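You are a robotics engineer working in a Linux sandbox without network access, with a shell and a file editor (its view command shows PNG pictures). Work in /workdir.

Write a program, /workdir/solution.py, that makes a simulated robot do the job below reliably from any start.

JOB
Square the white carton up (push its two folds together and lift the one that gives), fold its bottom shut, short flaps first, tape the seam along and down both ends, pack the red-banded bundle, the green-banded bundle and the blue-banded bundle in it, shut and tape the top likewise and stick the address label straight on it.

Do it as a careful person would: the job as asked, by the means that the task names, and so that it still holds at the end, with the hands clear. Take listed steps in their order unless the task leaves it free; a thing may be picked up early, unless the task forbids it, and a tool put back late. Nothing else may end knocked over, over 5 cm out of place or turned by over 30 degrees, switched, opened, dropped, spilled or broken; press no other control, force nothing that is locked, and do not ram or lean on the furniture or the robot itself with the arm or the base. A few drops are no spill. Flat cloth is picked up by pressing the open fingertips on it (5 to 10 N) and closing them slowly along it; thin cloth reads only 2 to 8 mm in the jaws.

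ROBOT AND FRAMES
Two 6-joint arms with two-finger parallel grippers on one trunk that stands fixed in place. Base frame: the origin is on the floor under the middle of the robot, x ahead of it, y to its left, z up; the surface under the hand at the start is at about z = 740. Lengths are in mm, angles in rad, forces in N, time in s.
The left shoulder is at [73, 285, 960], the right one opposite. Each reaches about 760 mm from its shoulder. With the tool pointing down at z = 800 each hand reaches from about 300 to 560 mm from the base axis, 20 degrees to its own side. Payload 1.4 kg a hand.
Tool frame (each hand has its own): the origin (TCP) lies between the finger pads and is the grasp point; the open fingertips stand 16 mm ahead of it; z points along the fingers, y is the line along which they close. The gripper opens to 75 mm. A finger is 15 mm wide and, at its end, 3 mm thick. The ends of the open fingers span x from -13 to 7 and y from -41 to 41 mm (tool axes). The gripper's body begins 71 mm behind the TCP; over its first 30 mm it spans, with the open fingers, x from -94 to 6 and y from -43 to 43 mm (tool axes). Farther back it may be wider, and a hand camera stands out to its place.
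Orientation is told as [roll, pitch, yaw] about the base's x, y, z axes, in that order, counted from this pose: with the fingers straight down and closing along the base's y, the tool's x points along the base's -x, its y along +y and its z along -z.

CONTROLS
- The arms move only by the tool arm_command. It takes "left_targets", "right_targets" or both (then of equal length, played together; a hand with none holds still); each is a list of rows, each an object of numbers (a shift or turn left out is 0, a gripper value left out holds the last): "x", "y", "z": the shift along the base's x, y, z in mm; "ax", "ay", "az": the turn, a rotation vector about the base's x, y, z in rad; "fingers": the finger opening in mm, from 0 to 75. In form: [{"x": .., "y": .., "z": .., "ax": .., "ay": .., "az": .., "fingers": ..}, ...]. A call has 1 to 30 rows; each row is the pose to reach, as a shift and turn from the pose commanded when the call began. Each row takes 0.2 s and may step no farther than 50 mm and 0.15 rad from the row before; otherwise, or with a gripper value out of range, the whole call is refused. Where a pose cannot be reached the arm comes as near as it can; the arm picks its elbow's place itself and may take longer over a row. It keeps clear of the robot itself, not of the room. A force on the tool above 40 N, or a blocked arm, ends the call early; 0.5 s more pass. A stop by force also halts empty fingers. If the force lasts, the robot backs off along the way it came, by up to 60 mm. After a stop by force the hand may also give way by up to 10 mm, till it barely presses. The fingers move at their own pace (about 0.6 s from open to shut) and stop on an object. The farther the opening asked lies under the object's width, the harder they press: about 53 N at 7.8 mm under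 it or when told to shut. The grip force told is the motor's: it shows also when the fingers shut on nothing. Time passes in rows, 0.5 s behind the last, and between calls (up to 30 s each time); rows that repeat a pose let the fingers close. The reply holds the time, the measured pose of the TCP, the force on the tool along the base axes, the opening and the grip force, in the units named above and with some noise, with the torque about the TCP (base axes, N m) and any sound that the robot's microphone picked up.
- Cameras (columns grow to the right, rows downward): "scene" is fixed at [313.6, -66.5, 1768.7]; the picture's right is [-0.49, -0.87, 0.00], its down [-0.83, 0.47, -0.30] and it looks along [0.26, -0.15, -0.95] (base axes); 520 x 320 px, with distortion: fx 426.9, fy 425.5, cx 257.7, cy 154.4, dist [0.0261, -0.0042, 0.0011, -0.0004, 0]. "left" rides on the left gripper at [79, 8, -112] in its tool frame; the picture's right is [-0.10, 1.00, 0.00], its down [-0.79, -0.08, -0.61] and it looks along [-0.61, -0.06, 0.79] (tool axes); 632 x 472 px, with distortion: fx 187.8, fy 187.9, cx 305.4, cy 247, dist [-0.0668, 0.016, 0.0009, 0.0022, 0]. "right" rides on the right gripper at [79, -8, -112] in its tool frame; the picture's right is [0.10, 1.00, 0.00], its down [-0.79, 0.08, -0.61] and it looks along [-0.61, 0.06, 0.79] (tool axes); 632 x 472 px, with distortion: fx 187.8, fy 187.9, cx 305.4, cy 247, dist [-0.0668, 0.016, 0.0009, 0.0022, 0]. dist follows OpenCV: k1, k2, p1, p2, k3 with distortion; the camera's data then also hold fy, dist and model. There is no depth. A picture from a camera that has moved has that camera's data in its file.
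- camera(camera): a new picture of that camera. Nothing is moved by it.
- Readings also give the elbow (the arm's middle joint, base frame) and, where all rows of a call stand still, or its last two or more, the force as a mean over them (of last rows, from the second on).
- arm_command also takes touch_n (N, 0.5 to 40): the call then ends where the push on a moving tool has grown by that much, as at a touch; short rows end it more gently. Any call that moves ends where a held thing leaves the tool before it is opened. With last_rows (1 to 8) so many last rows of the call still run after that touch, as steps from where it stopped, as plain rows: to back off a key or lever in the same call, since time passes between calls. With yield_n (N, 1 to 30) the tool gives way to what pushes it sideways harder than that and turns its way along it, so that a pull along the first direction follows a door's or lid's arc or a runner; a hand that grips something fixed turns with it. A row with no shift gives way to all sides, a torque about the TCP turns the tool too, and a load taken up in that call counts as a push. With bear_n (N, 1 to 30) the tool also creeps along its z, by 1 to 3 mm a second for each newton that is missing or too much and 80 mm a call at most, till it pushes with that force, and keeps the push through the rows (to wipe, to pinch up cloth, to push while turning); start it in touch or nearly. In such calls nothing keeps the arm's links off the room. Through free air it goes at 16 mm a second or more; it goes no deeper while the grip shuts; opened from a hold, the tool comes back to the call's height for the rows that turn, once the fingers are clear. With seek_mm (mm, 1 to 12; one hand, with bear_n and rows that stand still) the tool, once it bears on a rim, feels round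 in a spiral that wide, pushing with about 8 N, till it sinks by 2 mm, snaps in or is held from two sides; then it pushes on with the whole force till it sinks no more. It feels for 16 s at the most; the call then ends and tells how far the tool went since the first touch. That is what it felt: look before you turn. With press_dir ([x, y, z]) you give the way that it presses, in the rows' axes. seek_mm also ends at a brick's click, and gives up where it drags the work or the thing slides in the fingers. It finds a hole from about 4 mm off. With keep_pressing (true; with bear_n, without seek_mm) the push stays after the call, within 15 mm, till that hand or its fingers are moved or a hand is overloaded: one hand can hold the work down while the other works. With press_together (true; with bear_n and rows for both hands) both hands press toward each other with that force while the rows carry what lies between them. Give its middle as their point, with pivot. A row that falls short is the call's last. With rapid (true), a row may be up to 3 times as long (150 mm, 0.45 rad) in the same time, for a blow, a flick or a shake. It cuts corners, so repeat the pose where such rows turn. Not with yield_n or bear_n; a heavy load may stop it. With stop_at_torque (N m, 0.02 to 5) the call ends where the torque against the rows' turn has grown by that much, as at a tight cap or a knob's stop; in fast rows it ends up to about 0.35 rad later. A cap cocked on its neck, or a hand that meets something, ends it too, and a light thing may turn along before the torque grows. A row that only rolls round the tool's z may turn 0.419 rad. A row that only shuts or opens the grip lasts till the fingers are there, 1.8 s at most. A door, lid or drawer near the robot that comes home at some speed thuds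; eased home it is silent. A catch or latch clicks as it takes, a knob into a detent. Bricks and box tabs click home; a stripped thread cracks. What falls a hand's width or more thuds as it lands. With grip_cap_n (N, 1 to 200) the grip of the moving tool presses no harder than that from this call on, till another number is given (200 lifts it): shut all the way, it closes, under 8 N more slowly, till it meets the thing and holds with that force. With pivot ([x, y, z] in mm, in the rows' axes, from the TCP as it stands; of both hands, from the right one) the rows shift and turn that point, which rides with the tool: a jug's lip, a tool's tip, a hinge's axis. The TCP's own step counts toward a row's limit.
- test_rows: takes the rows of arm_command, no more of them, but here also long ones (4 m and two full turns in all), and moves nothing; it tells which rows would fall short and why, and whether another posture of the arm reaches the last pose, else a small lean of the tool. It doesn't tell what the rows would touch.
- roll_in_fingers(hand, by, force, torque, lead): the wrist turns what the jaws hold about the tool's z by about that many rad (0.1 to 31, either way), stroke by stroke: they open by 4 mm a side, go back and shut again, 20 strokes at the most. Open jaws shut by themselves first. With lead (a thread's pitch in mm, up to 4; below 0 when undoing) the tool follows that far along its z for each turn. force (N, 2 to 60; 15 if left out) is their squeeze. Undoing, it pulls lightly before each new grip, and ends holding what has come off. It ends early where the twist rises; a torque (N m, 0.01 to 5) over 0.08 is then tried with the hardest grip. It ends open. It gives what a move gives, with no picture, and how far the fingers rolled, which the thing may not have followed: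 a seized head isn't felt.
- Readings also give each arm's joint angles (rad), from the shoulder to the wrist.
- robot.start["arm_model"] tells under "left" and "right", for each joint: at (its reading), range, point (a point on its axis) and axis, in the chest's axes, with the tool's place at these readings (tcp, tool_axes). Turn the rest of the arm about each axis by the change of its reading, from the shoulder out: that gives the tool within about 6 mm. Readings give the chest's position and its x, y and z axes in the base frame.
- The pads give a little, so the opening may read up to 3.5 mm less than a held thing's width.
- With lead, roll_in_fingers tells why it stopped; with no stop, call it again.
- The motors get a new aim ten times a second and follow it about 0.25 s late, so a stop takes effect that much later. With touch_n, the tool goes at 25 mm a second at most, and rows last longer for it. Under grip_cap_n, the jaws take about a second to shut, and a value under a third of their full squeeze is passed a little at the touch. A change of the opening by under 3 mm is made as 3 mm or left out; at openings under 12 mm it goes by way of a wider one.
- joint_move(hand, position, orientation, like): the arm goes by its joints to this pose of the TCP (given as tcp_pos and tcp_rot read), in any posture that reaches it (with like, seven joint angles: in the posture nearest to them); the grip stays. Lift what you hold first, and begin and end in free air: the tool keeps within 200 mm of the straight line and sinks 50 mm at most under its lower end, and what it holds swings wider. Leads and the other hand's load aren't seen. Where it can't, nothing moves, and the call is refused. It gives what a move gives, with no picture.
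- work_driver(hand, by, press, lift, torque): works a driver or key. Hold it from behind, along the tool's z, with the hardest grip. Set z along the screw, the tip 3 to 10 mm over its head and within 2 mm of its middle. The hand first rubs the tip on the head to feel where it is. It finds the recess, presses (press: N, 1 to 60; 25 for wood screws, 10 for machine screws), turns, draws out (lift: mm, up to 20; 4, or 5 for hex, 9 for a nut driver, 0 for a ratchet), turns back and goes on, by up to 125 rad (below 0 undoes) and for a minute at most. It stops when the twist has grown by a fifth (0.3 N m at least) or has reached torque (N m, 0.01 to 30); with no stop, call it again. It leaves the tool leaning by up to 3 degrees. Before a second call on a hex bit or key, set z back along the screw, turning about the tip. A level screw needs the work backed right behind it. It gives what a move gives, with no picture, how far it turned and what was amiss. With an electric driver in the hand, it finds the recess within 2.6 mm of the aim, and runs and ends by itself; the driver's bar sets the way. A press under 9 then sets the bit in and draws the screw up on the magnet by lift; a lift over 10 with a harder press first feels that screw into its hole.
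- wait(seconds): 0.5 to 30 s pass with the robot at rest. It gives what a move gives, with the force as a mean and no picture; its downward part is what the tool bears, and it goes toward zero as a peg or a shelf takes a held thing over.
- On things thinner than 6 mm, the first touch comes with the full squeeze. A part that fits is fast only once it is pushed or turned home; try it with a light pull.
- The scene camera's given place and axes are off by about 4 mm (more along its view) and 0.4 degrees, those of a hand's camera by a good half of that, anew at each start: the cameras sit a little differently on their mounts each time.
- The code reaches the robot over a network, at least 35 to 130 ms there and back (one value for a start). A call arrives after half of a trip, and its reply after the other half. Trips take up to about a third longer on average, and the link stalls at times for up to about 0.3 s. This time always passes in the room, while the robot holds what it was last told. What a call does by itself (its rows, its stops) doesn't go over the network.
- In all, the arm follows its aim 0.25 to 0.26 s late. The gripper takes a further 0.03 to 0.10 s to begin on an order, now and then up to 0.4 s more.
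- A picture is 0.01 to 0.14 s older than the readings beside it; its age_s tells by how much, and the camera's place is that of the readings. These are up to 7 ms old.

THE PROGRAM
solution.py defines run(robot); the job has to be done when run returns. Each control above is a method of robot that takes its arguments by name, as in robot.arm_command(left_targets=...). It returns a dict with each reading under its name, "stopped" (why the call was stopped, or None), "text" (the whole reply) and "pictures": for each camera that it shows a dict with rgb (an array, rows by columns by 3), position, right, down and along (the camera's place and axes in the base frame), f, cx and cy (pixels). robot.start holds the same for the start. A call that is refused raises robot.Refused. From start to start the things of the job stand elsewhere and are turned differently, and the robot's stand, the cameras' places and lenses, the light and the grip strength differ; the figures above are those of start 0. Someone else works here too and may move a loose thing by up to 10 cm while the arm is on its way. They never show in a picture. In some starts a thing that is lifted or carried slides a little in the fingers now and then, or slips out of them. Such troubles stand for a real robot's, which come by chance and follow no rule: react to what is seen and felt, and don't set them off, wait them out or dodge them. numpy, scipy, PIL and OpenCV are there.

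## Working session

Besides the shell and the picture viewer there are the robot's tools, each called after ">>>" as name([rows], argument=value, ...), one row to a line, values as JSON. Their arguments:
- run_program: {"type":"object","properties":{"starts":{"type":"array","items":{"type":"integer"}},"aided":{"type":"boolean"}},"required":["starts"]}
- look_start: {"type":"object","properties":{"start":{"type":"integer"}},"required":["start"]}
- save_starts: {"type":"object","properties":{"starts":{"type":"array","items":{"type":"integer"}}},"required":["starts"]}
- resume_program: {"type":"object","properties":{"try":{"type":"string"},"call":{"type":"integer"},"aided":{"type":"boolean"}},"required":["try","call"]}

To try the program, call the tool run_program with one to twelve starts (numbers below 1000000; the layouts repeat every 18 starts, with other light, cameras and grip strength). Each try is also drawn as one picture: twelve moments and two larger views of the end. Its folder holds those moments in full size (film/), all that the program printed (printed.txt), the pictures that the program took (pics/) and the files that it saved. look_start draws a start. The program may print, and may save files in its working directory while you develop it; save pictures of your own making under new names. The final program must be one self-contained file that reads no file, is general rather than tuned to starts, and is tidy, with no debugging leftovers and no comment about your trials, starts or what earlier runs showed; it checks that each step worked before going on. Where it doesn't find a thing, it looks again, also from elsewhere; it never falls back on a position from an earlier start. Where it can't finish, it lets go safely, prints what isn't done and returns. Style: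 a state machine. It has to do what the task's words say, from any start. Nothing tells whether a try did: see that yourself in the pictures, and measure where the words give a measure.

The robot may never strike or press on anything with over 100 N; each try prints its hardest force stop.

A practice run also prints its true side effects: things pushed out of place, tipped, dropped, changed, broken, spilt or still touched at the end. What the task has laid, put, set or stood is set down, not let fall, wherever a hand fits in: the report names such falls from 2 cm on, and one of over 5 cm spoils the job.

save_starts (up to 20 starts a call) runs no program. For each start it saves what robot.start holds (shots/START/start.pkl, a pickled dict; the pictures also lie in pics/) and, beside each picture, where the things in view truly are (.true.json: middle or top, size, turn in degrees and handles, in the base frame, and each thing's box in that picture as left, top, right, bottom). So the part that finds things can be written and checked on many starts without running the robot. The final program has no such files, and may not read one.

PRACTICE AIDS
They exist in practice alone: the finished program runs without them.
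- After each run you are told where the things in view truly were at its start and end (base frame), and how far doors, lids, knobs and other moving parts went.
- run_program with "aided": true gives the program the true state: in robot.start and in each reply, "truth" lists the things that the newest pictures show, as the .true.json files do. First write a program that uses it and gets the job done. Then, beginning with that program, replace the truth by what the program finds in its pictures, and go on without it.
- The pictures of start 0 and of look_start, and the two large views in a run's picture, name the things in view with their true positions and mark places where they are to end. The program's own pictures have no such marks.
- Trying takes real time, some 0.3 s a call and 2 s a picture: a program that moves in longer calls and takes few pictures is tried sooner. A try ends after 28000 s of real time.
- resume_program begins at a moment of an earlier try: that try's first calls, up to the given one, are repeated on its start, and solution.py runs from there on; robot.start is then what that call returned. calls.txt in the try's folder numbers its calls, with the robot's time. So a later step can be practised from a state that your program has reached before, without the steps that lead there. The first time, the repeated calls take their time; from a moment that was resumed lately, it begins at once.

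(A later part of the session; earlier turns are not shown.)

```bash
cd /workdir && wc -l src/*.py && cat src/a_core.py src/b_body.py
```

```text
   342 src/a_core.py
   314 src/b_body.py
   287 src/c_see.py
   157 src/d_carton.py
   150 src/dbg.py
    16 src/e1.py
     7 src/e2.py
    19 src/e3.py
    11 src/e4.py
    23 src/e5.py
    74 src/e_things.py
   115 src/f_job.py
   119 src/g_survey.py
   148 src/h_bundles.py
   118 src/i_open.py
   193 src/j_stand.py
   137 src/k_shut.py
   152 src/l_gun.py
   171 src/l_tape.py
   108 src/m_flip.py
    64 src/n_pack.py
   229 src/o_label.py
    76 src/w_run.py
  3030 total
import math
from collections import Counter
from contextlib import suppress

import cv2
import numpy as np
from scipy.ndimage import map_coordinates, uniform_filter
from scipy.spatial.transform import Rotation

X, Y, Z = np.eye(3)
TABLE = 740.0
DEG = math.pi / 180


class Failed(Exception):
    """A step could not be done."""


# ---------------------------------------------------------------- geometry

def norm(v):
    return np.linalg.norm(v, axis=-1)


def unit(v):
    v = np.asarray(v, float)
    return v / norm(v)[..., None]


def turn(v):
    """Rotation matrix of a rotation vector (or of an array of them)."""
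    return Rotation.from_rotvec(np.asarray(v, float)).as_matrix()


def turn_of(R):
    return Rotation.from_matrix(R).as_rotvec()


def about(axis, angle):
    """Rotation matrices about one unit axis."""
    K = np.array([[0, -axis[2], axis[1]], [axis[2], 0, -axis[0]], [-axis[1], axis[0], 0]], float)
    angle = np.asarray(angle, float)[..., None, None]
    return np.eye(3) + np.sin(angle) * K + (1 - np.cos(angle)) * (K @ K)


def wrap(angle):
    return (angle + math.pi) % (2 * math.pi) - math.pi


def axes(z, x=None, y=None):
    """Rotation matrix with this z axis and, as nearly as can be, this x or y axis."""
    z = unit(z)
    if x is None:
        x = np.cross(y, z)
    x = unit(x - z * np.dot(x, z))
    return np.column_stack([x, np.cross(z, x), z])


class Pose:
    """A rigid placement; p and R may carry leading array dimensions."""

    def __init__(self, p=(0, 0, 0), R=np.eye(3)):
        self.p, self.R = np.array(p, float), np.array(R, float)
        if self.p.shape != self.R.shape[:-1]:
            self.p = self.p + np.zeros(self.R.shape[:-1])
            self.R = self.R + np.zeros(self.p.shape + (3,))

    def __matmul__(self, other):
        return Pose(self.p + (self.R @ other.p[..., None])[..., 0], self.R @ other.R)

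    def __add__(self, shift):
        return Pose(self.p + shift, self.R)

    def __getitem__(self, index):
        return Pose(self.p[index], self.R[index])

    def inverse(self):
        back = np.swapaxes(self.R, -1, -2)
        return Pose(-(back @ self.p[..., None])[..., 0], back)

    def at(self, points):
        """Points of this frame in the outer frame."""
        points = np.asarray(points, float)
        if points.ndim == 1:
            return self.R @ points + self.p
        return points @ np.swapaxes(self.R, -1, -2) + self.p[..., None, :]

    def local(self, points):
        return (np.asarray(points, float) - self.p) @ self.R

    def nudged(self, change):
        """Shifted by change[:3] and turned by change[3:] (degrees), both in its own axes."""
        return self @ Pose(change[:3], turn(np.asarray(change[3:6]) * DEG))

    def toward(self, other, part):
        return Pose(self.p + part * (other.p - self.p), turn(part * turn_of(other.R @ self.R.T)) @ self.R)

    def gap(self, other):
        return norm(other.p - self.p), norm(turn_of(other.R @ self.R.T))


def stack(poses):
    return Pose([pose.p for pose in poses], [pose.R for pose in poses])


def join(*arrays):
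    return Pose(np.concatenate([poses.p for poses in arrays]), np.concatenate([poses.R for poses in arrays]))


def placed(spot, R, point):
    """The pose in orientation R (or an array of them) that puts a point of its own on a spot."""
    return Pose(spot - R @ np.asarray(point, float), R)


def grid(*values):
    """Every combination of the values, one to a row."""
    return np.stack(np.meshgrid(*values, indexing='ij'), -1).reshape(-1, len(values)).astype(float)


def span(reach, step):
    """Values about a step apart, from -reach to reach."""
    return np.linspace(-reach, reach, 2 * round(reach / step) + 1)


def slid(pose, change):
    """A pose shifted along the base's x and y and turned about the upright (degrees); or an array of such."""
    change = np.asarray(change, float)
    return Pose(pose.p + change[..., :3] * [1, 1, 0], about(Z, change[..., 2] * DEG) @ pose.R)


def flat_pose(x, y, yaw, z=TABLE):
    return Pose([x, y, z], about(Z, yaw))


def yaw_of(pose):
    return math.atan2(pose.R[1, 0], pose.R[0, 0])


class Block:
    """An oriented box that the arms keep clear of."""

    def __init__(self, pose, size):
        self.pose, self.half = pose, np.asarray(size, float) / 2

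    def distance(self, points):
        d = np.abs(self.pose.local(points)) - self.half
        return norm(np.maximum(d, 0)) + np.minimum(d.max(-1), 0)

    def hides(self, eye, points):
        """Which of the points lie behind the block, seen from the eye."""
        origin, way = self.pose.local(eye), (points - eye) @ self.pose.R + 1e-9
        a, b = (-self.half - origin) / way, (self.half - origin) / way
        enter, leave = np.minimum(a, b).max(-1), np.maximum(a, b).min(-1)
        return (enter < leave) & (leave > 0) & (enter < 1 - 5 / norm(way))


def block(pose, low, high):
    low, high = np.array(low, float), np.array(high, float)
    return Block(pose @ Pose((low + high) / 2), high - low)


def solve(residual, x, prior, scale, rounds=5):
    """Robust least squares; prior holds each unknown's spread about zero. Gives them and their doubt."""
    x, prior = np.array(x, float), np.asarray(prior, float)
    for k in range(rounds):
        r = residual(x)
        if k % 3 == 0:
            J = np.array([(residual(x + 0.01 * e) - r) / 0.01 for e in np.eye(len(x))]).T
        width = scale * max(1.0, 2.0 ** (rounds - 3 - k))
        weight = 1 / (width ** 2 + r ** 2)
        H = J.T @ (J * weight[:, None]) + np.diag(prior ** -2.0)
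        x -= np.linalg.solve(H, J.T @ (weight * r) + x / prior ** 2)
    return x, np.sqrt(np.diag(np.linalg.inv(H)))


# ---------------------------------------------------------------- arm model

LOW = np.array([-2.583, -1.536, 0.035, -1.536, 0.035, -2.059])
HIGH = np.array([3.019, 2.059, 3.054, 1.536, 3.107, 2.059])
STIFFNESS = np.array([80, 80, 80, 10, 10, 10.0])               # N m per rad, of the joint servos
FLEX = np.array([0.08, 0.08, 0.03, 0.35, 0.35, 0.35]) * DEG    # rad per N m, unseen by the encoders
PLAY = np.array([0, 0, 0, 0.13, 0.13, 0]) * DEG
UPPER_ARM, FOREARM, ELBOW_BEND = 264.0, math.hypot(245, 60), math.atan2(60, 245)
WRIST_TO_TOOL = np.array([44.0, 0, 166.3])
LINK_RADII = (42, 42, 52, 48, 44, 40, 40, 42, 42, 33, 34)       # balls in the upper arm, the forearm and the wrist
LINKS = len(LINK_RADII)
TIP = np.array([0, 0, 16.0])
READ_UPRIGHT = np.diag([-1.0, 1.0, -1.0])
TILTS = turn(sorted((tilt for tilt in grid(*[span(18, 3) * DEG] * 3) if norm(tilt) < 20 * DEG), key=norm))


def hand_balls(opening):
    """The gripper and its camera as balls (x, y, z, radius) in the tool frame."""
    balls = []
    for side in (1, -1):
        for z, xs, r in ((14, (-6, 4), 2), (5, (-13, -4, 4), 3), (-7, (-22, -9, 3), 4.5), (-21, (-32, -15, 1), 7),
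                         (-37, (-46, -24, -2), 10), (-58, (-80, -55, -30, -5), 14)):
            balls += [(x, side * (opening / 2 + r), z, r) for x in xs]
        balls += [(x, side * 26, -86, 19) for x in (-77, -44, -11)]
    balls += [(x, 0, -86, 19) for x in (-77, -11)] + [(-44, 0, z, 35) for z in (-120, -155, -190)]
    balls += [(10, 0, -125, 14), (40, 0, -125, 14), (82, -9, -120, 24), (82, 9, -120, 24)]
    return np.array(balls, float)


class Arm:
    """One arm: its kinematics, what was last read from it, and how far these readings are off."""

    def __init__(self, name):
        self.name, self.side = name, 1 if name == 'left' else -1
        self.base = np.array([60.0, 300.0 * self.side, 960.0])
        self.tool_axes = np.array([[1.0, 0, 0], [0, 0, -self.side], [0, self.side, 0]])
        self.errors = np.zeros(15)      # joint zeros (deg), base shift (mm), camera mount (mm, deg)
        self.fingers = 75.0
        self.hold()
        self.trim = np.zeros(6)
        self.q = self.read = self.sent = self.aim = self.force = self.opening = self.squeeze = self.mount = None

    def hold(self, grip=None, balls=(), weight=0.0):
        """Notes what the hand holds: the tool's pose in its frame, balls that fill it, and its weight."""
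        self.load, self.held = np.reshape(balls, (-1, 4)).astype(float), 0.0 if grip is None else self.opening
        self.grasp, self.weight = grip, (0.0, TIP)
        if grip is not None:
            self.load[:, :3] = grip.local(self.load[:, :3])
            self.weight = (weight, grip.local(0 * X))

    def chain(self, q):
        """Tool pose, joint places and joint axes for joint angles (or an array of them)."""
        q = np.asarray(q, float)
        R0 = about(Z, -self.side * q[..., 0])
        R1, R2, R3 = (R0 @ about(Y, q[..., 1:k].sum(-1)) for k in (2, 3, 4))
        R4 = R3 @ about(-self.side * X, q[..., 4])
        R = R4 @ about(Y, q[..., 5]) @ self.tool_axes
        shoulder = self.base + 20 * R0[..., 0]
        elbow = shoulder + UPPER_ARM * R1[..., 2]
        wrist = elbow + R2 @ np.array([-60.0, 0, 245])
        cross = wrist + 74 * R3[..., 2]
        places = np.stack([shoulder - 20 * R0[..., 0], shoulder, elbow, wrist, cross, cross], -2)
        ways = np.stack([-self.side * R0[..., 2], R0[..., 1], R0[..., 1], R0[..., 1],
                         -self.side * R3[..., 0], R4[..., 1]], -2)
        return Pose(cross + R @ WRIST_TO_TOOL, R), places, ways

    def tool(self, q):
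        return self.chain(q)[0]

    @staticmethod
    def outreach(q):
        """How far the wrist's crossing lies in front of the arm's first axis; 0 for an elbow near straight."""
        upper, fore = q[..., 1], q[..., 1] + q[..., 2] - ELBOW_BEND
        out = 20 + UPPER_ARM * np.sin(upper) + FOREARM * np.sin(fore) + 74 * np.sin(q[..., 1:4].sum(-1))
        return out * (fore - upper > 0.2)

    def joints(self, pose):
        """Joint angles for a tool pose (or an array of them), and their least room to a limit."""
        d = pose.p - pose.R @ WRIST_TO_TOOL - self.base
        heading = np.arctan2(d[..., 1], d[..., 0])
        R = about(Z, -heading) @ pose.R
        q4 = np.arccos(np.clip(-self.side * R[..., 1, 2], -1, 1))
        pitch = np.arctan2(R[..., 0, 2], R[..., 2, 2])
        roll = about(-self.side * X, -q4) @ about(Y, -pitch) @ R @ self.tool_axes.T
        out = np.hypot(d[..., 0], d[..., 1]) - 20 - 74 * np.sin(pitch)
        up = d[..., 2] - 74 * np.cos(pitch)
        c = (out ** 2 + up ** 2 - UPPER_ARM ** 2 - FOREARM ** 2) / (2 * UPPER_ARM * FOREARM)
        bend = np.arccos(np.clip(c, -1, 1))
        q1 = np.arctan2(out, up) - np.arctan2(FOREARM * np.sin(bend), UPPER_ARM + FOREARM * np.cos(bend))
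        q2 = bend + ELBOW_BEND
        q = np.stack([-self.side * heading, q1, q2, wrap(pitch - q1 - q2), q4,
                      np.arctan2(roll[..., 0, 2], roll[..., 0, 0])], -1)
        room = np.minimum(np.minimum(q - LOW, HIGH - q).min(-1), bend - 0.25 - 3 * np.maximum(c - 1, 0))
        return q, room

    def torques(self, q, force, point):
        """Joint torques (N m) that a force at a point of the tool gives."""
        tool, places, ways = self.chain(q)
        levers = tool.at(point)[..., None, :] - places
        return (ways * np.cross(levers, np.asarray(force)[..., None, :])).sum(-1) / 1000

    def give(self, q, torque):
        """How far the command has to lie off the tool for these torques."""
        return norm(self.tool(q + torque / STIFFNESS).p - self.tool(q).p)

    def sag(self, q, outside=0.0):
        """How far the links bend beyond the encoders, under their weight and outside torques."""
        tool, places, ways = self.chain(q)
        masses = ((1.24, (places[1] + places[2]) / 2), (0.85, (places[2] + places[3]) / 2),
                  (0.46, 0.3 * places[3] + 0.7 * places[4]), (0.35, tool.at([-44, 0, -160])),
                  (0.6, tool.at([-35, 0, -90])))
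        torque = np.zeros(6) + outside
        for k, (mass, centre) in enumerate(masses):
            torque[:k + 2] += (ways * np.cross(centre - places, -9.81e-3 * mass * Z)).sum(-1)[:k + 2]
        return FLEX * torque + PLAY * np.tanh(torque / 0.05)

    def order(self, q, torque=0.0):
        """The joint command that holds the arm at q, carries its load and exerts these torques."""
        torque = torque + self.torques(q, self.weight[0] * Z, self.weight[1])
        return q - self.sag(q, -torque) + torque / STIFFNESS + self.trim

    def row(self, pose, fingers):
        """A row of arm_command that leads to a pose."""
        values = np.r_[pose.p - self.sent.p, turn_of(pose.R @ self.sent.R.T)]
        row = dict(zip(('x', 'y', 'z', 'ax', 'ay', 'az'), map(float, values)))
        if fingers is not None:
            row['fingers'] = self.fingers = float(fingers)
        return row

    def bent(self):
        """The joints as read, with the bending that the present load gives."""
        strain = self.q - self.joints(self.sent)[0]
        strain -= np.clip(strain, -0.7 * DEG, 0.7 * DEG)
        return self.q + self.sag(self.q, strain * STIFFNESS)

    def true_pose(self, bent=None, errors=None):
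        bent = self.bent() if bent is None else bent
        errors = self.errors if errors is None else errors
        return self.tool(bent + errors[:6] * DEG) + errors[6:9]

    def reach(self, pose):
        """The readings at which the tool truly stands at this pose, and their room to the limits."""
        q, room = self.joints(pose + -self.errors[6:9])
        q = q - self.errors[:6] * DEG
        return q, np.minimum(room, np.minimum(q - LOW, HIGH - q).min(-1))

    def attainable(self, pose, point=TIP):
        """A pose, tilted about a point of the tool as little as it takes to be within reach."""
        if self.reach(pose)[1] > -0.015:
            return pose
        poses = placed(pose.at(point), TILTS @ pose.R, point)
        fit = self.reach(poses)[1] > 0
        if not fit.any():
            raise Failed(f'the {self.name} arm cannot reach {np.round(pose.p)}')
        return poses[fit.argmax()]

    def balls(self, q, opening=None, load=None, as_read=False):
        """Centres and radii of balls that fill the arm and its load, for readings q."""
        errors = self.errors * (not as_read)
        tool, places, ways = self.chain(np.asarray(q) + errors[:6] * DEG)
        hand = np.vstack([hand_balls(self.fingers if opening is None else opening),
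                          self.load if load is None else load])
        links = [places[..., a, :] * (1 - t) + places[..., a + 1, :] * t
                 for a, t in ((1, 0.45), (1, 0.7), (1, 1), (2, 0.25), (2, 0.5), (2, 0.75), (3, 0.6))]
< truncated lines 365-402 >
...+ (spots ** 2).sum(-1) - 2 * centres @ spots.T
    gaps = np.sqrt(np.maximum(squares, 0)) - np.resize(padded(others[1]), len(spots)) - padded(radii)[:, None]
    return gaps.min((-1, -2))


class Step:
    """Where the tool is to be, the force that it is to exert at a point of it, and the opening."""

    def __init__(self, pose, push=None, fingers=None, point=TIP):
        self.pose, self.push, self.fingers, self.point = pose, push, fingers, point


def lag(arm):
    """How far the working point of a tool stands off its aim."""
    return arm.true_pose().at(arm.aim.point) - arm.aim.pose.at(arm.aim.point)


class Body:
    """Both arms, moved in terms of where the tools truly are."""

    def __init__(self, robot):
        self.robot = robot
        self.left, self.right = Arm('left'), Arm('right')
        self.arms = (self.left, self.right)
        self.things = {}
        self.random = np.random.default_rng(1)
        self.note(robot.start)
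        for arm in self.arms:
            arm.fingers = min(arm.opening, 75.0)
            self.rebase(arm)

    def other(self, arm):
        return self.right if arm is self.left else self.left

    def note(self, reply):
        for arm in self.arms:
            if arm.name + '_tcp_pos' in reply:
                R = Rotation.from_euler('xyz', reply[arm.name + '_tcp_rot']).as_matrix() @ READ_UPRIGHT
                arm.read = Pose(reply[arm.name + '_tcp_pos'], R)
                arm.q = arm.joints(arm.read)[0]
                arm.force = np.array(reply[arm.name + '_contact_force'], float)
                arm.opening, arm.squeeze = reply[arm.name + '_opening'], reply[arm.name + '_grasp_force']
        return reply

    def rebase(self, arm):
        """Takes the pose as read for the commanded one, as the robot does after a stop."""
        arm.sent, arm.trim = arm.read, np.zeros(6)
        arm.aim = Step(arm.true_pose())

    def command(self, arm, step):
        """The joint command that brings about a step."""
        q = arm.reach(step.pose)[0]
        torque = np.zeros(6) if step.push is None else arm.torques(q, step.push, step.point)
        behind = 0 if arm.aim.push is None else np.clip(-lag(arm) @ unit(arm.aim.push + 1e-9), 0, 15)
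        return arm.order(q, torque / max(arm.give(q, torque) / (MOST_GIVE - behind), 1))

    def play(self, paths, **options):
        """Sends rows of (joint command, opening), 30 to a call. Gives the reason of a stop, or None."""
        rows = {arm: [(arm.sent, None)] for arm in paths}
        for k in range(max(map(len, paths.values()))):
            aims = {arm: path[min(k, len(path) - 1)] for arm, path in paths.items()}
            legs = {arm: (rows[arm][-1][0], arm.tool(np.clip(q, LOW, HIGH))) for arm, (q, _) in aims.items()}
            count = max(1, math.ceil(max(np.max(np.divide(a.gap(b), (49, 0.147))) for a, b in legs.values())))
            for arm, (a, b) in legs.items():
                rows[arm] += [(a.toward(b, (n + 1) / count), aims[arm][1]) for n in range(count)]
        for first in range(1, len(rows[arm]), 30):
            targets = {arm.name + '_targets': [arm.row(*aim) for aim in own[first:first + 30]] for arm, own in rows.items()}
            reply = self.note(self.robot.arm_command(**targets, **options))
            for arm, own in rows.items():
                arm.sent = own[first:first + 30][-1][0]
            stopped = reply['stopped'] or next((key for key in reply if 'out of reach' in key), None)
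            if stopped:
                for arm in paths:
                    self.rebase(arm)
            for arm in paths:
                if arm.opening < 0.7 * arm.held:
                    arm.hold()
                    raise Failed(f'something has slipped from the {arm.name} hand')
            if stopped:
                return stopped
        return None

    def follow(self, steps, speed=120.0, **options):
        """Takes one or both tools along straight lines through their steps, in time with each other."""
        steps = {arm: [Step(arm.attainable(step.pose, step.point), step.push, step.fingers, step.point) for step in own]
                 for arm, own in steps.items()}
        paths = {arm: [] for arm in steps}
        before = {arm: (arm.aim.pose, arm.joints(arm.sent)[0]) for arm in steps}
        for k in range(max(map(len, steps.values()))):
            legs, count = {}, 1
            for arm, own in steps.items():
                step = own[min(k, len(own) - 1)]
                (start, q0), q1 = before[arm], self.command(arm, step)
                legs[arm] = (start, step, q0 - arm.reach(start)[0], q1 - arm.reach(step.pose)[0])
                for mm, rad in (start.gap(step.pose), arm.tool(q0).gap(arm.tool(q1))):
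                    count = max(count, math.ceil(max(mm, 200 * rad) / min(0.2 * speed, 40)),
                                math.ceil(rad / 0.12))
                strain = norm(arm.tool(q1).p - step.pose.p) - norm(arm.tool(q0).p - start.p)
                count = max(count, math.ceil(strain / 6))
                before[arm] = (step.pose, q1)
            for arm, (start, step, extra0, extra1) in legs.items():
                for part in np.arange(1, count + 1) / count:
                    q = arm.reach(start.toward(step.pose, part))[0]
                    paths[arm].append((q + extra0 + part * (extra1 - extra0), step.fingers))
        for arm, own in steps.items():
            arm.aim = own[-1]
        stopped = self.play(paths, **options)
        if stopped and 'touch_n' not in options:
            raise Failed('a move was cut short: ' + stopped)
        return stopped

    def move(self, arm, pose, fingers=None, push=None, point=TIP, speed=120.0, **options):
        return self.follow({arm: [Step(pose, push, fingers, point)]}, speed, **options)

    def shift(self, arm, by, **options):
        return self.move(arm, arm.aim.pose + by, **options)

    def grip(self, arm, fingers, **options):
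        """Opens or shuts the fingers where they are, and gives the opening reached."""
        if fingers > 0:
            arm.hold()
        self.play({arm: [(arm.joints(arm.sent)[0], fingers)] * 2}, **options)
        return arm.opening

    def settle(self, arm, within=0.8, tries=3):
        """Works off what joint friction leaves between the aim and the tool, in free air."""
        for _ in range(tries):
            now = arm.true_pose()
            if norm(now.at(TIP) - arm.aim.pose.at(TIP)) < within:
                break
            arm.trim = np.clip(arm.trim + arm.reach(arm.aim.pose)[0] - arm.reach(now)[0], -0.04, 0.04)
            self.follow({arm: [arm.aim]})

    # ------------------------------------------------------------ finding a way

    @staticmethod
    def body_room(arm, q, opening=None, load=None):
        """The least distance of the arm at readings q from the trunk and from its own upper links."""
        centres, radii = arm.balls(q, opening, load, as_read=True)
        least = (SHELF.distance(centres[..., 3:, :]) - radii[3:] + 7 * (radii[3:] < 8)).min(-1)
        for part in (MAST, *FEET):
            least = np.minimum(least, (part.distance(centres[..., 6:, :]) - radii[6:]).min(-1) - 4)
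        own = norm(centres[..., LINKS:, None, :] - centres[..., None, :5, :]) - radii[LINKS:, None] - (70, 70, 52, 28, 24)
        shoulder = norm(centres[..., LINKS:, :] - arm.base) - radii[LINKS:] - 75
        return np.minimum(least, np.minimum(own.min((-1, -2)), shoulder.min(-1)))

    def clearance(self, arm, q, opening=None, load=None, ignore=(), other_q=None, touching=False):
        """The least distance of the arm at readings q from the table, the things and the robot."""
        centres, radii = arm.balls(q, opening, load)
        if touching:
            radii[LINKS:LINKS + len(NEAR_TIP)] -= NEAR_TIP
        least = np.minimum((centres[..., 2] - radii).min(-1) - TABLE, self.body_room(arm, q, opening, load))
        for name, thing in self.things.items():
            if not name.startswith(tuple(ignore)):
                least = np.minimum(least, (thing.distance(centres) - radii).min(-1))
        if 'arm' not in ignore:
            other = self.other(arm)
            places = [other.q, other.joints(other.sent)[0]] if other_q is None else other_q
            least = np.minimum(least, apart((centres, radii), other.balls(places)))
        return least

    def rate(self, arm, poses, push=None, point=TIP, **options):
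        """Scores an array of poses by their room to the joint limits and to things; below 0 is unfit."""
        q, room = arm.reach(poses)
        score = np.minimum(room / 0.15, 1)
        fit = room > 0
        if fit.any():
            parts = np.array_split(q[fit], fit.sum() // 300 + 1)
            free = np.concatenate([self.clearance(arm, part, **options) for part in parts])
            if push is not None:
                sent = q[fit] + arm.torques(q[fit], np.broadcast_to(push, poses.p.shape)[fit], point) / STIFFNESS
                free = np.minimum(free, self.body_room(arm, sent, options.get('opening')))
            score[fit] = np.minimum(score[fit], free / 20)
        return score

    @staticmethod
    def sequence(scores, turns=TURNS, stiff=0.5):
        """The numbers of the orientations, one for each array of scores, that score best and differ least."""
        fit = [np.flatnonzero(score > max(score.max() - 0.6, -0.5)) for score in scores]
        if not all(map(len, fit)):
            raise Failed('no posture fits')
        cost, came = (1 - scores[0][fit[0]]) ** 2, []
        for score, before, now in zip(scores[1:], fit, fit[1:]):
            apart = (3 - turns[now].reshape(-1, 9) @ turns[before].reshape(-1, 9).T)    # about the angle squared
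            total = cost + stiff * apart * (1 + 4 * apart)
            came.append(total.argmin(1))
            cost = total.min(1) + (1 - score[now]) ** 2
        path = [int(cost.argmin())]
        for back in came[::-1]:
            path.append(back[path[-1]])
        chosen = [among[k] for among, k in zip(fit, path[::-1])]
        return chosen, min(score[k] for score, k in zip(scores, chosen))

    def way(self, arm, goal, margin, ignore, barred):
        """Corners of a free path in joint space from the arm's aim to the goal, shunning barred postures."""
        start = arm.reach(arm.aim.pose)[0]
        ends = np.array([start, goal])
        at_ends = np.minimum(self.clearance(arm, ends, ignore=ignore) - 1, margin)
        lever = np.array([550, 550, 420, 260, 190, 120])
        least_out = min(arm.outreach(ends).min() - 20, 110)

        def free(a, b):
            q = np.linspace(a, b, int(np.abs(b - a) @ lever / 14) + 2)
            away = norm((q[:, None] - ends) * lever)
            need = np.minimum(margin, (at_ends + 0.12 * away).min(-1))
            if any((norm((q - one) * lever) < np.minimum(away.min(-1), 110)).any() for one in barred):
                return False
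            return (arm.outreach(q) >= least_out).all() and all(
                (self.clearance(arm, q[k::4], ignore=ignore) >= need[k::4]).all() for k in range(min(4, len(q))))

        if free(start, goal):
            return [start, goal]
        trees = [[(start, None)], [(goal, None)]]
        for tree, end in zip(trees, ends):
            tool = arm.tool(end)
            for retreat in (Z, -tool.R[:, 2], unit(Z - tool.R[:, 2] + 1e-6)):
                parent = 0
                for q, room in zip(*arm.joints(stack([tool + far * retreat for far in (40, 80, 130)]))):
                    if room < 0 or not free(tree[parent][0], q):
                        break
                    tree.append((q, parent))
                    parent = len(tree) - 1
        for k in range(1500):
            spread = 0.25 + k / 500
            target = np.clip(start + self.random.random() * (goal - start) + self.random.normal(0, spread, 6),
                             LOW + 0.05, HIGH - 0.05)
            target[0] = np.clip(target[0], ends[:, 0].min() - 0.5, ends[:, 0].max() + 0.5)
            joined = []
            for tree in (trees if k % 2 else trees[::-1]):
                near = int(norm((np.array([node[0] for node in tree]) - target) * lever).argmin())
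                if not joined:
                    target = tree[near][0] + (target - tree[near][0]) * min(
                        1.0, self.random.uniform(40, 200) / norm((target - tree[near][0]) * lever))
                if not free(tree[near][0], target):
                    break
                tree.append((target, near))
                joined.append(tree)
            if len(joined) == 2:
                halves = []
                for tree in trees:
                    index, half = len(tree) - 1, []
                    while index is not None:
                        half.append(tree[index][0])
                        index = tree[index][1]
                    halves.append(half)
                path = halves[0][::-1] + halves[1][1:]
                for _ in range(40):
                    i, j = sorted(self.random.integers(0, len(path) - 1, 2))
                    a, b = (path[n] + self.random.random() * (path[n + 1] - path[n]) for n in (i, j))
                    if i < j and free(a, b):
                        path[i + 1:j + 1] = [a, b]
                return path
        raise Failed(f'no free way for the {arm.name} arm')

    def travel(self, arm, pose, fingers=None, margin=18.0, ignore=(), pace=1.0):
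        """Goes to a pose through free air, around whatever is known to be in the way."""
        pose, barred = arm.attainable(pose), []
        goal = arm.reach(pose)[0]
        for _ in range(3):
            corners = self.way(arm, goal, margin + 12 * len(barred), ignore, barred)
            dense = np.vstack([np.linspace(a, b, int(np.abs(b - a).max() / 0.004) + 2)
                               for a, b in zip(corners, corners[1:])])
            if not self.run_along(arm, dense, fingers, pace):
                arm.aim = Step(pose)
                return
            barred.append(arm.q)
            reached = int(norm(dense - arm.q).argmin())
            self.run_along(arm, dense[max(reached - 45, 0):reached + 1][::-1], None, pace)
        raise Failed(f'the {arm.name} arm is stopped on its way')

    def run_along(self, arm, dense, fingers, pace):
        """Plays a densely given path in joint space, easing in and out."""
        tools = arm.tool(np.vstack([dense[:1], dense]))
        angles = norm(turn_of(tools.R[1:] @ np.swapaxes(tools.R[:-1], -1, -2)))
        rows = np.cumsum(np.maximum(norm(np.diff(tools.p, axis=0)) / ROW_MM, angles / ROW_RAD)) / pace
        marks = np.linspace(0, rows[-1], math.ceil(rows[-1]) + 1)
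        marks = np.r_[marks[min(1, len(marks) - 1)] / 2, marks[1:-1], max(rows[-1] - 0.2, 0), rows[-1]]
        arm.trim, arm.aim = np.zeros(6), Step(arm.true_pose(dense[-1]))
        path = [dense[min(np.searchsorted(rows, mark), len(dense) - 1)] for mark in np.sort(marks)]
        return self.play({arm: [(arm.order(q), fingers) for q in path]})
```

```bash
cd /workdir && sed -n 305,342p src/a_core.py && sed -n 1,28p src/b_body.py && cat src/c_see.py
```

```text
    def bent(self):
        """The joints as read, with the bending that the present load gives."""
        strain = self.q - self.joints(self.sent)[0]
        strain -= np.clip(strain, -0.7 * DEG, 0.7 * DEG)
        return self.q + self.sag(self.q, strain * STIFFNESS)

    def true_pose(self, bent=None, errors=None):
        bent = self.bent() if bent is None else bent
        errors = self.errors if errors is None else errors
        return self.tool(bent + errors[:6] * DEG) + errors[6:9]

    def reach(self, pose):
        """The readings at which the tool truly stands at this pose, and their room to the limits."""
        q, room = self.joints(pose + -self.errors[6:9])
        q = q - self.errors[:6] * DEG
        return q, np.minimum(room, np.minimum(q - LOW, HIGH - q).min(-1))

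    def attainable(self, pose, point=TIP):
        """A pose, tilted about a point of the tool as little as it takes to be within reach."""
        if self.reach(pose)[1] > -0.015:
            return pose
        poses = placed(pose.at(point), TILTS @ pose.R, point)
        fit = self.reach(poses)[1] > 0
        if not fit.any():
            raise Failed(f'the {self.name} arm cannot reach {np.round(pose.p)}')
        return poses[fit.argmax()]

    def balls(self, q, opening=None, load=None, as_read=False):
        """Centres and radii of balls that fill the arm and its load, for readings q."""
        errors = self.errors * (not as_read)
        tool, places, ways = self.chain(np.asarray(q) + errors[:6] * DEG)
        hand = np.vstack([hand_balls(self.fingers if opening is None else opening),
                          self.load if load is None else load])
        links = [places[..., a, :] * (1 - t) + places[..., a + 1, :] * t
                 for a, t in ((1, 0.45), (1, 0.7), (1, 1), (2, 0.25), (2, 0.5), (2, 0.75), (3, 0.6))]
        links += [places[..., a, :] + self.side * far * ways[..., a, :] for a, far in ((3, 22), (3, -22), (4, 48), (4, 70))]
        centres = np.concatenate([np.stack(links, -2), tool.at(hand[:, :3])], -2) + errors[6:9]
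        return centres, np.r_[LINK_RADII, hand[:, 3]]


# ---------------------------------------------------------------- moving

SHELF_TOP = 856.0
SHELF = block(Pose(), (-130, -432, 815), (163, 432, SHELF_TOP))
FEET = [block(Pose(), (10, y - 45, SHELF_TOP), (125, y + 45, 930)) for y in (-300, 300)]
MAST = block(Pose(), (-125, -62, SHELF_TOP), (-16, 62, 1800))
ROW_MM, ROW_RAD = 46.0, 0.135
MOST_GIVE = 101.0       # an arm whose command lies much farther off counts as blocked
NO_LOAD = np.zeros((0, 4))
NEAR_TIP = np.clip(20 + 0.3 * hand_balls(0)[:, 2], 0, None)     # room that the fingers need not keep at work


def all_turns(directions=200, rolls=12):
    """Orientations spread evenly over all that there are."""
    k = np.arange(directions) + 0.5
    up, around = 1 - 2 * k / directions, k * math.pi * (3 - math.sqrt(5))
    ring = np.sqrt(1 - up ** 2)
    frames = np.array([axes(z, x=X) for z in np.column_stack([ring * np.cos(around), ring * np.sin(around), up])])
    return (frames[:, None] @ about(Z, np.arange(rolls) * 2 * math.pi / rolls)).reshape(-1, 3, 3)


TURNS = all_turns()


def padded(radii):
    """The radii of an arm's balls with the room that the robot keeps between its arms' links."""


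# ---------------------------------------------------------------- seeing

def whiteness(rgb):
    return rgb.min(-1) / 80


def hues(rgb):
    """How much redder, and how much bluer, than green each pixel is."""
    logs = np.log(rgb + 10)
    return logs[..., 0] - logs[..., 1], logs[..., 2] - logs[..., 1]


def unlettered(values):
    """Fills in the thin white lettering on a coloured ground."""
    return cv2.morphologyEx(values, cv2.MORPH_CLOSE, np.ones((5, 5)))


def redness(rgb):
    red, blue = hues(rgb)
    return unlettered(np.maximum(red + 0.35 * np.minimum(blue, 0), 0.15))


def greenness(rgb):
    red, blue = hues(rgb)
    return unlettered(1.5 * np.maximum(-red - np.maximum(blue, 0), -0.1))


def blueness(rgb):
    return unlettered(np.maximum(-warmth(rgb), -0.2))


def warmth(rgb):
    red, blue = hues(rgb)
    return red - blue


def middle(values):
    """The median of those values that are known; NaN if there are too few."""
    values = np.ravel(values)
    return np.median(values[np.isfinite(values)]) if np.isfinite(values).sum() > 2 else np.nan


def mount_of(arm, picture):
    """The camera's pose in the tool frame."""
    return arm.read.inverse() @ Pose(picture['position'], axes(picture['along'], x=np.array(picture['right'])))


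class Shot:
    """A picture from a hand's camera, freed of its distortion, with the robot itself blanked out."""

    def __init__(self, body, arm, picture):
        self.arm, self.bent, self.mount, self.layers = arm, arm.bent(), mount_of(arm, picture), {}
        lens = np.array([[picture['f'], 0, picture['cx']], [0, picture['fy'], picture['cy']], [0, 0, 1]])
        self.lens = lens + [[0, 0, 24], [0, 0, 16], [0, 0, 0]]
        height, width = picture['rgb'].shape[:2]
        self.size = (width + 48, height + 32)
        u, v = cv2.initUndistortRectifyMap(lens, np.array(picture['dist'], float), None, self.lens, self.size,
                                           cv2.CV_32FC1)
        self.rgb = cv2.remap(picture['rgb'], u, v, cv2.INTER_CUBIC, borderMode=cv2.BORDER_REPLICATE)
        self.blank = (u < 2) | (u > width - 3) | (v < 2) | (v > height - 3) | self.robot_in_view(body)
        self.blank[[0, -1]] = self.blank[:, [0, -1]] = True

    def robot_in_view(self, body):
        camera = self.camera()
        rows, columns = (np.arange(1.5, n, 4) for n in self.size[::-1])
        rays = unit(grid(rows, columns, [1])[:, [1, 0, 2]] @ np.linalg.inv(self.lens).T)
        covered = np.zeros(len(rays), bool)
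        for arm in body.arms:
            centres, radii = arm.balls(arm.q, arm.opening)
            centres, radii = camera.local(centres), radii + (4 if arm is self.arm else 10)
            apart = norm(centres)
            far = apart > radii + 26
            covered |= (rays @ centres[far].T > np.sqrt(apart[far] ** 2 - radii[far] ** 2)).any(-1)
        return cv2.resize(covered.reshape(len(rows), -1).astype(np.uint8), self.size) > 0

    def camera(self, errors=None):
        errors = self.arm.errors if errors is None else errors
        return (self.arm.true_pose(self.bent, errors) @ self.mount).nudged(errors[9:])

    def pixels(self, local):
        """Pixels of points in the camera's frame; those behind it come out far outside the picture."""
        depth = np.maximum(local[..., 2:], 1e-3)
        return local[..., :2] / depth * np.diag(self.lens)[:2] + self.lens[:2, 2]

    def layer(self, colour, blur):
        """A measure of colour at each pixel; NaN where the picture is blank."""
        if (colour, blur) not in self.layers:
            values = colour(cv2.GaussianBlur(self.rgb.astype(np.float32), (0, 0), 0.6))
            self.layers[colour, blur] = np.where(self.blank, np.nan, cv2.GaussianBlur(values, (0, 0), blur or 0.1))
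        return self.layers[colour, blur]

    def pick(self, colour, pixels, blur=1):
        u, v = (np.clip(pixels[..., k] + 0.5, 0, self.size[k] - 1).astype(np.int32) for k in (0, 1))
        return self.layer(colour, blur)[v, u]

    def colour_at(self, colour, points, blocks=()):
        """The colour at which points show; NaN where they are hidden."""
        camera = self.camera()
        values = self.pick(colour, self.pixels(camera.local(points)))
        for thing in (SHELF, *blocks):
            values[thing.hides(camera.p, points)] = np.nan
        return values

    def trace(self, outline, camera):
        """Where the points of an outline show, and the outward normals of their edges in the picture."""
        at, ahead, beside = (self.pixels(camera.local(outline.points + d)) for d in (0, outline.along, outline.out))
        normal = unit((ahead - at)[:, ::-1] * [1, -1] + 1e-9)
        return at, normal * np.sign(((beside - at) * normal).sum(-1))[:, None]

    def edges(self, outline, camera, radius, blocks=()):
        """Seeks the steepest fall of colour across an outline, within a radius in pixels.

        Gives the numbers of the points for which one is found, its pixels and normals, and how many were in view.
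        """
        at, normal = self.trace(outline, camera)
        shown = outline.faces(camera.p) & np.isfinite(self.pick(outline.colour, at, 0))
        for thing in (SHELF, *blocks):
            shown &= ~thing.hides(camera.p, outline.points)
        index, steps = np.flatnonzero(shown), span(radius + 0.75, 0.25)
        line = at[index, None] + steps[:, None] * normal[index, None]
        values = map_coordinates(self.layer(outline.colour, 0), [line[..., 1], line[..., 0]], order=1, cval=np.nan)
        fall, steps = np.nan_to_num(values[:, :-6] - values[:, 6:]), steps[3:-3]
        peak, top = fall.argmax(1), fall.max(1)
        weight = np.clip(fall - 0.7 * top[:, None], 0, None) * (np.abs(steps - steps[peak][:, None]) < 2)
        found = at[index] + ((weight * steps).sum(1) / (weight.sum(1) + 1e-9))[:, None] * normal[index]
        good = (top > 0.14) & (peak > 0) & (peak < len(steps) - 1)
        return index[good], found[good], normal[index[good]], len(index)


class Outline:
    """Points on the edges at which a colour falls off.

    Each comes with the way along its edge, the way out of its face, that face's normal, and the normal of
    a like face across the edge (or zero), which has to be turned away for the edge to show.
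    """

    def __init__(self, colour, rows):
        self.colour, self.rows = colour, np.reshape(rows, (-1, 5, 3))
        self.points, self.along, self.out, self.face, self.across = self.rows.transpose(1, 0, 2)

    def __add__(self, other):
        return Outline(self.colour, np.vstack([self.rows, other.rows]))

    def __getitem__(self, index):
        return Outline(self.colour, self.rows[index])

    def at(self, pose):
        rows = self.rows @ pose.R.T
        rows[:, 0] += pose.p
        return Outline(self.colour, rows)

    def beside(self, normal):
        """The same edges with a like face of this normal across them."""
        rows = self.rows.copy()
        rows[:, 4] = normal
        return Outline(self.colour, rows)

    def faces(self, eye):
        """Which points are turned so that they show from an eye (or an array of eyes)."""
        return ((eye @ self.face.T > (self.points * self.face).sum(-1))
                & (eye @ self.across.T <= (self.points * self.across).sum(-1)))


def edge(a, b, out, face=Z, across=(0, 0, 0), spacing=5.0):
    """The rows of an outline for one straight edge."""
    a, b = np.array(a, float), np.array(b, float)
    count = max(1, round(norm(b - a) / spacing) - 1)
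    return [(a + (b - a) * (k + 1) / (count + 1), unit(b - a), out, face, across) for k in range(count)]


def rectangle(low, high, z, spacing=5.0):
    """The rows of an outline for a level rectangle."""
    (x0, y0), (x1, y1) = low, high
    return [row for a, b, out in (((x0, y0), (x1, y0), -Y), ((x1, y0), (x1, y1), X), ((x1, y1), (x0, y1), Y),
                                  ((x0, y1), (x0, y0), -X)) for row in edge((*a, z), (*b, z), out, spacing=spacing)]


def support(shots, outline, poses, gap):
    """How much the colour falls across an outline, from a gap inside to a gap outside, at each of the poses."""
    total = np.zeros(len(poses.p))
    pairs = np.vstack([outline.points - gap * outline.out, outline.points + gap * outline.out])
    for shot in shots:
        seen = shot.camera().inverse() @ poses
        blur = int(np.clip(0.6 * gap * shot.lens[0, 0] / np.median(norm(seen.at(pairs.mean(0)))), 1, 5))
        for part in np.array_split(np.arange(len(total)), len(total) * len(pairs) // 200000 + 1):
            inner, outer = np.split(shot.pick(outline.colour, shot.pixels(seen[part].at(pairs)), blur), 2, -1)
            shown = outline.faces(seen[part].inverse().p)
            total[part] += np.nansum(np.clip(inner - outer, -0.4, 0.7) * shown, -1)
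    return total


def search(shots, outline, pose, reach, swing, step, pull=0.0):
    """The pose with the most support for an outline, within a reach (x, y) and a swing (degrees) of a first one.

    Pull is the support that the square of the distance from the first one costs.
    """
    per_mm = 1.3 / DEG / norm(outline.points[:, :2]).max()
    changes = grid(*(span(r, step) for r in np.broadcast_to(reach, 2)), span(swing, step * per_mm))
    thinned = outline[np.unique(np.linspace(0, len(outline.points) - 1, max(40, 2000000 // len(changes))).astype(int))]
    scores = support(shots, thinned, slid(pose, changes), 0.8 * step) - pull * norm(changes[:, :2]) ** 2
    while step > 2.5:
        step /= 2
        near = grid(*[(-step, 0, step)] * 3) * [1, 1, per_mm * (swing > 0)]
        changes = np.unique(np.round((changes[np.argsort(-scores)[:16], None] + near).reshape(-1, 3), 3), axis=0)
        scores = support(shots, outline, slid(pose, changes), max(step, 2.5)) - pull * norm(changes[:, :2]) ** 2
    return slid(pose, changes[scores.argmax()])


def fit(shots, model, spread, blocks=(), radii=(5, 3, 2)):
    """Fits the unknowns of a model, which gives an outline for them, to the edges in pictures.

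    Gives the unknowns, their doubt, and the part of the outline in view that lies on an edge.
    """
    x, cameras = np.zeros(len(spread)), [shot.camera() for shot in shots]
    for radius in radii:
        outline = model(x)
        marks = [shot.edges(outline, camera, radius, blocks) for shot, camera in zip(shots, cameras)]

        def misfit(unknowns):
            points = model(unknowns).points
            return np.concatenate([((shot.pixels(camera.local(points[index])) - found) * normal).sum(-1)
                                   for shot, camera, (index, found, normal, _) in zip(shots, cameras, marks)])

        x, doubt = solve(misfit, x, spread, max(0.6, radius / 5), 4)
    return x, doubt, (np.abs(misfit(x)) < 1.3).sum() / max(sum(mark[3] for mark in marks), 20)


def locate(shots, outline, pose, reach, swing, step, blocks=(), rise=0.01):
    """Seeks a rigid thing that lies level. Gives its pose and how much of it was found, 0 if too little.

    Rise is the doubt about its height, as the arm that carries the camera sees it.
    """
    pose = search(shots, outline, pose, reach, swing, step)
    x, doubt, part = fit(shots, lambda x: outline.at(slid(pose, x[:3]) + x[3] * Z), (8, 8, 6, rise), blocks)
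    return slid(pose, x[:3]) + x[3] * Z, part * (doubt[:3].max() < 2 + rise / 3)


def locate_held(shot, outline, hold, doubt, arm=None):
    """The tool's pose in the frame of a thing that may have slid, and tipped by some degrees, in the fingers."""
    tool, own = (arm or shot.arm).true_pose(), outline.at(hold.inverse())
    changes, found = grid(span(24, 3), [0], span(15, 3), span(4 * doubt, 4)), []
    slips = Pose(changes[:, :3], about(Y, changes[:, 3] * DEG))
    scores = support([shot], own, tool @ slips, 2.5) * (1 - norm(changes) / 150)
    for slip in [slips[k] for k in np.argsort(-scores)[:3]] + [Pose()]:
        x, _, part = fit([shot], lambda x: own.at(tool @ slip.nudged(x)), (4, 0.7, 2 * doubt, 0.2, doubt, 0.4),
                         radii=(8, 5, 3, 2))
        found.append((part - norm(slip.nudged(x).p) / 200, hold @ slip.nudged(x).inverse()))
    part, seen = max(found, key=lambda one: one[0])
    return seen if part > 0.4 else hold


def sighting(shot, outline):
    """Lays an outline on a picture whose camera may be some degrees off; gives the edges found, or None."""
    camera = shot.camera()
    change = grid([0], [0], [0], span(7.2, 1.2), span(7.2, 1.2), span(5, 2.5))
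    turned = Pose(camera.p, camera.R @ turn(change[:, 3:] * DEG))
    change = change[support([shot], outline[::2], camera @ turned.inverse(), 5).argmax()]
    for radius in (8, 5, 3, 2):
        index, found, normal, shown = shot.edges(outline, camera.nudged(change), radius)
        if len(index) < max(40, 0.45 * shown):
            return None

        def misfit(x):
            return ((shot.pixels(camera.nudged(x).local(outline.points[index])) - found) * normal).sum(-1)

        change = solve(misfit, change, [15] * 3 + [4] * 3, max(0.4, radius / 6), 4)[0]
    return (shot, index, found, normal) if np.median(np.abs(misfit(change))) < 0.5 else None


def calibrate(sightings, outline, pose):
    """Finds the errors of the arms, and the pose of a thing on the table, from its outline in many pictures."""
    arms = list({shot.arm: None for shot, *_ in sightings})

    def misfit(x):
        points, parts = slid(pose, x[:3]).at(outline.points), []
        for shot, index, found, normal in sightings:
            camera = shot.camera(x[3:].reshape(-1, 15)[arms.index(shot.arm)])
            parts.append(((shot.pixels(camera.local(points[index[::2]])) - found[::2]) * normal[::2]).sum(-1))
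        return np.concatenate(parts)

    spread = np.array([40, 40, 8] + ([1.5] * 6 + [12, 4, 2] + [2.5] * 3 + [0.2] * 3) * len(arms)) / 1.5
    x = solve(misfit, np.zeros(len(spread)), spread, 0.4, 9)[0]
    for arm, errors in zip(arms, x[3:].reshape(-1, 15)):
        arm.errors = errors
    return slid(pose, x[:3]), np.median(np.abs(misfit(x)))
```

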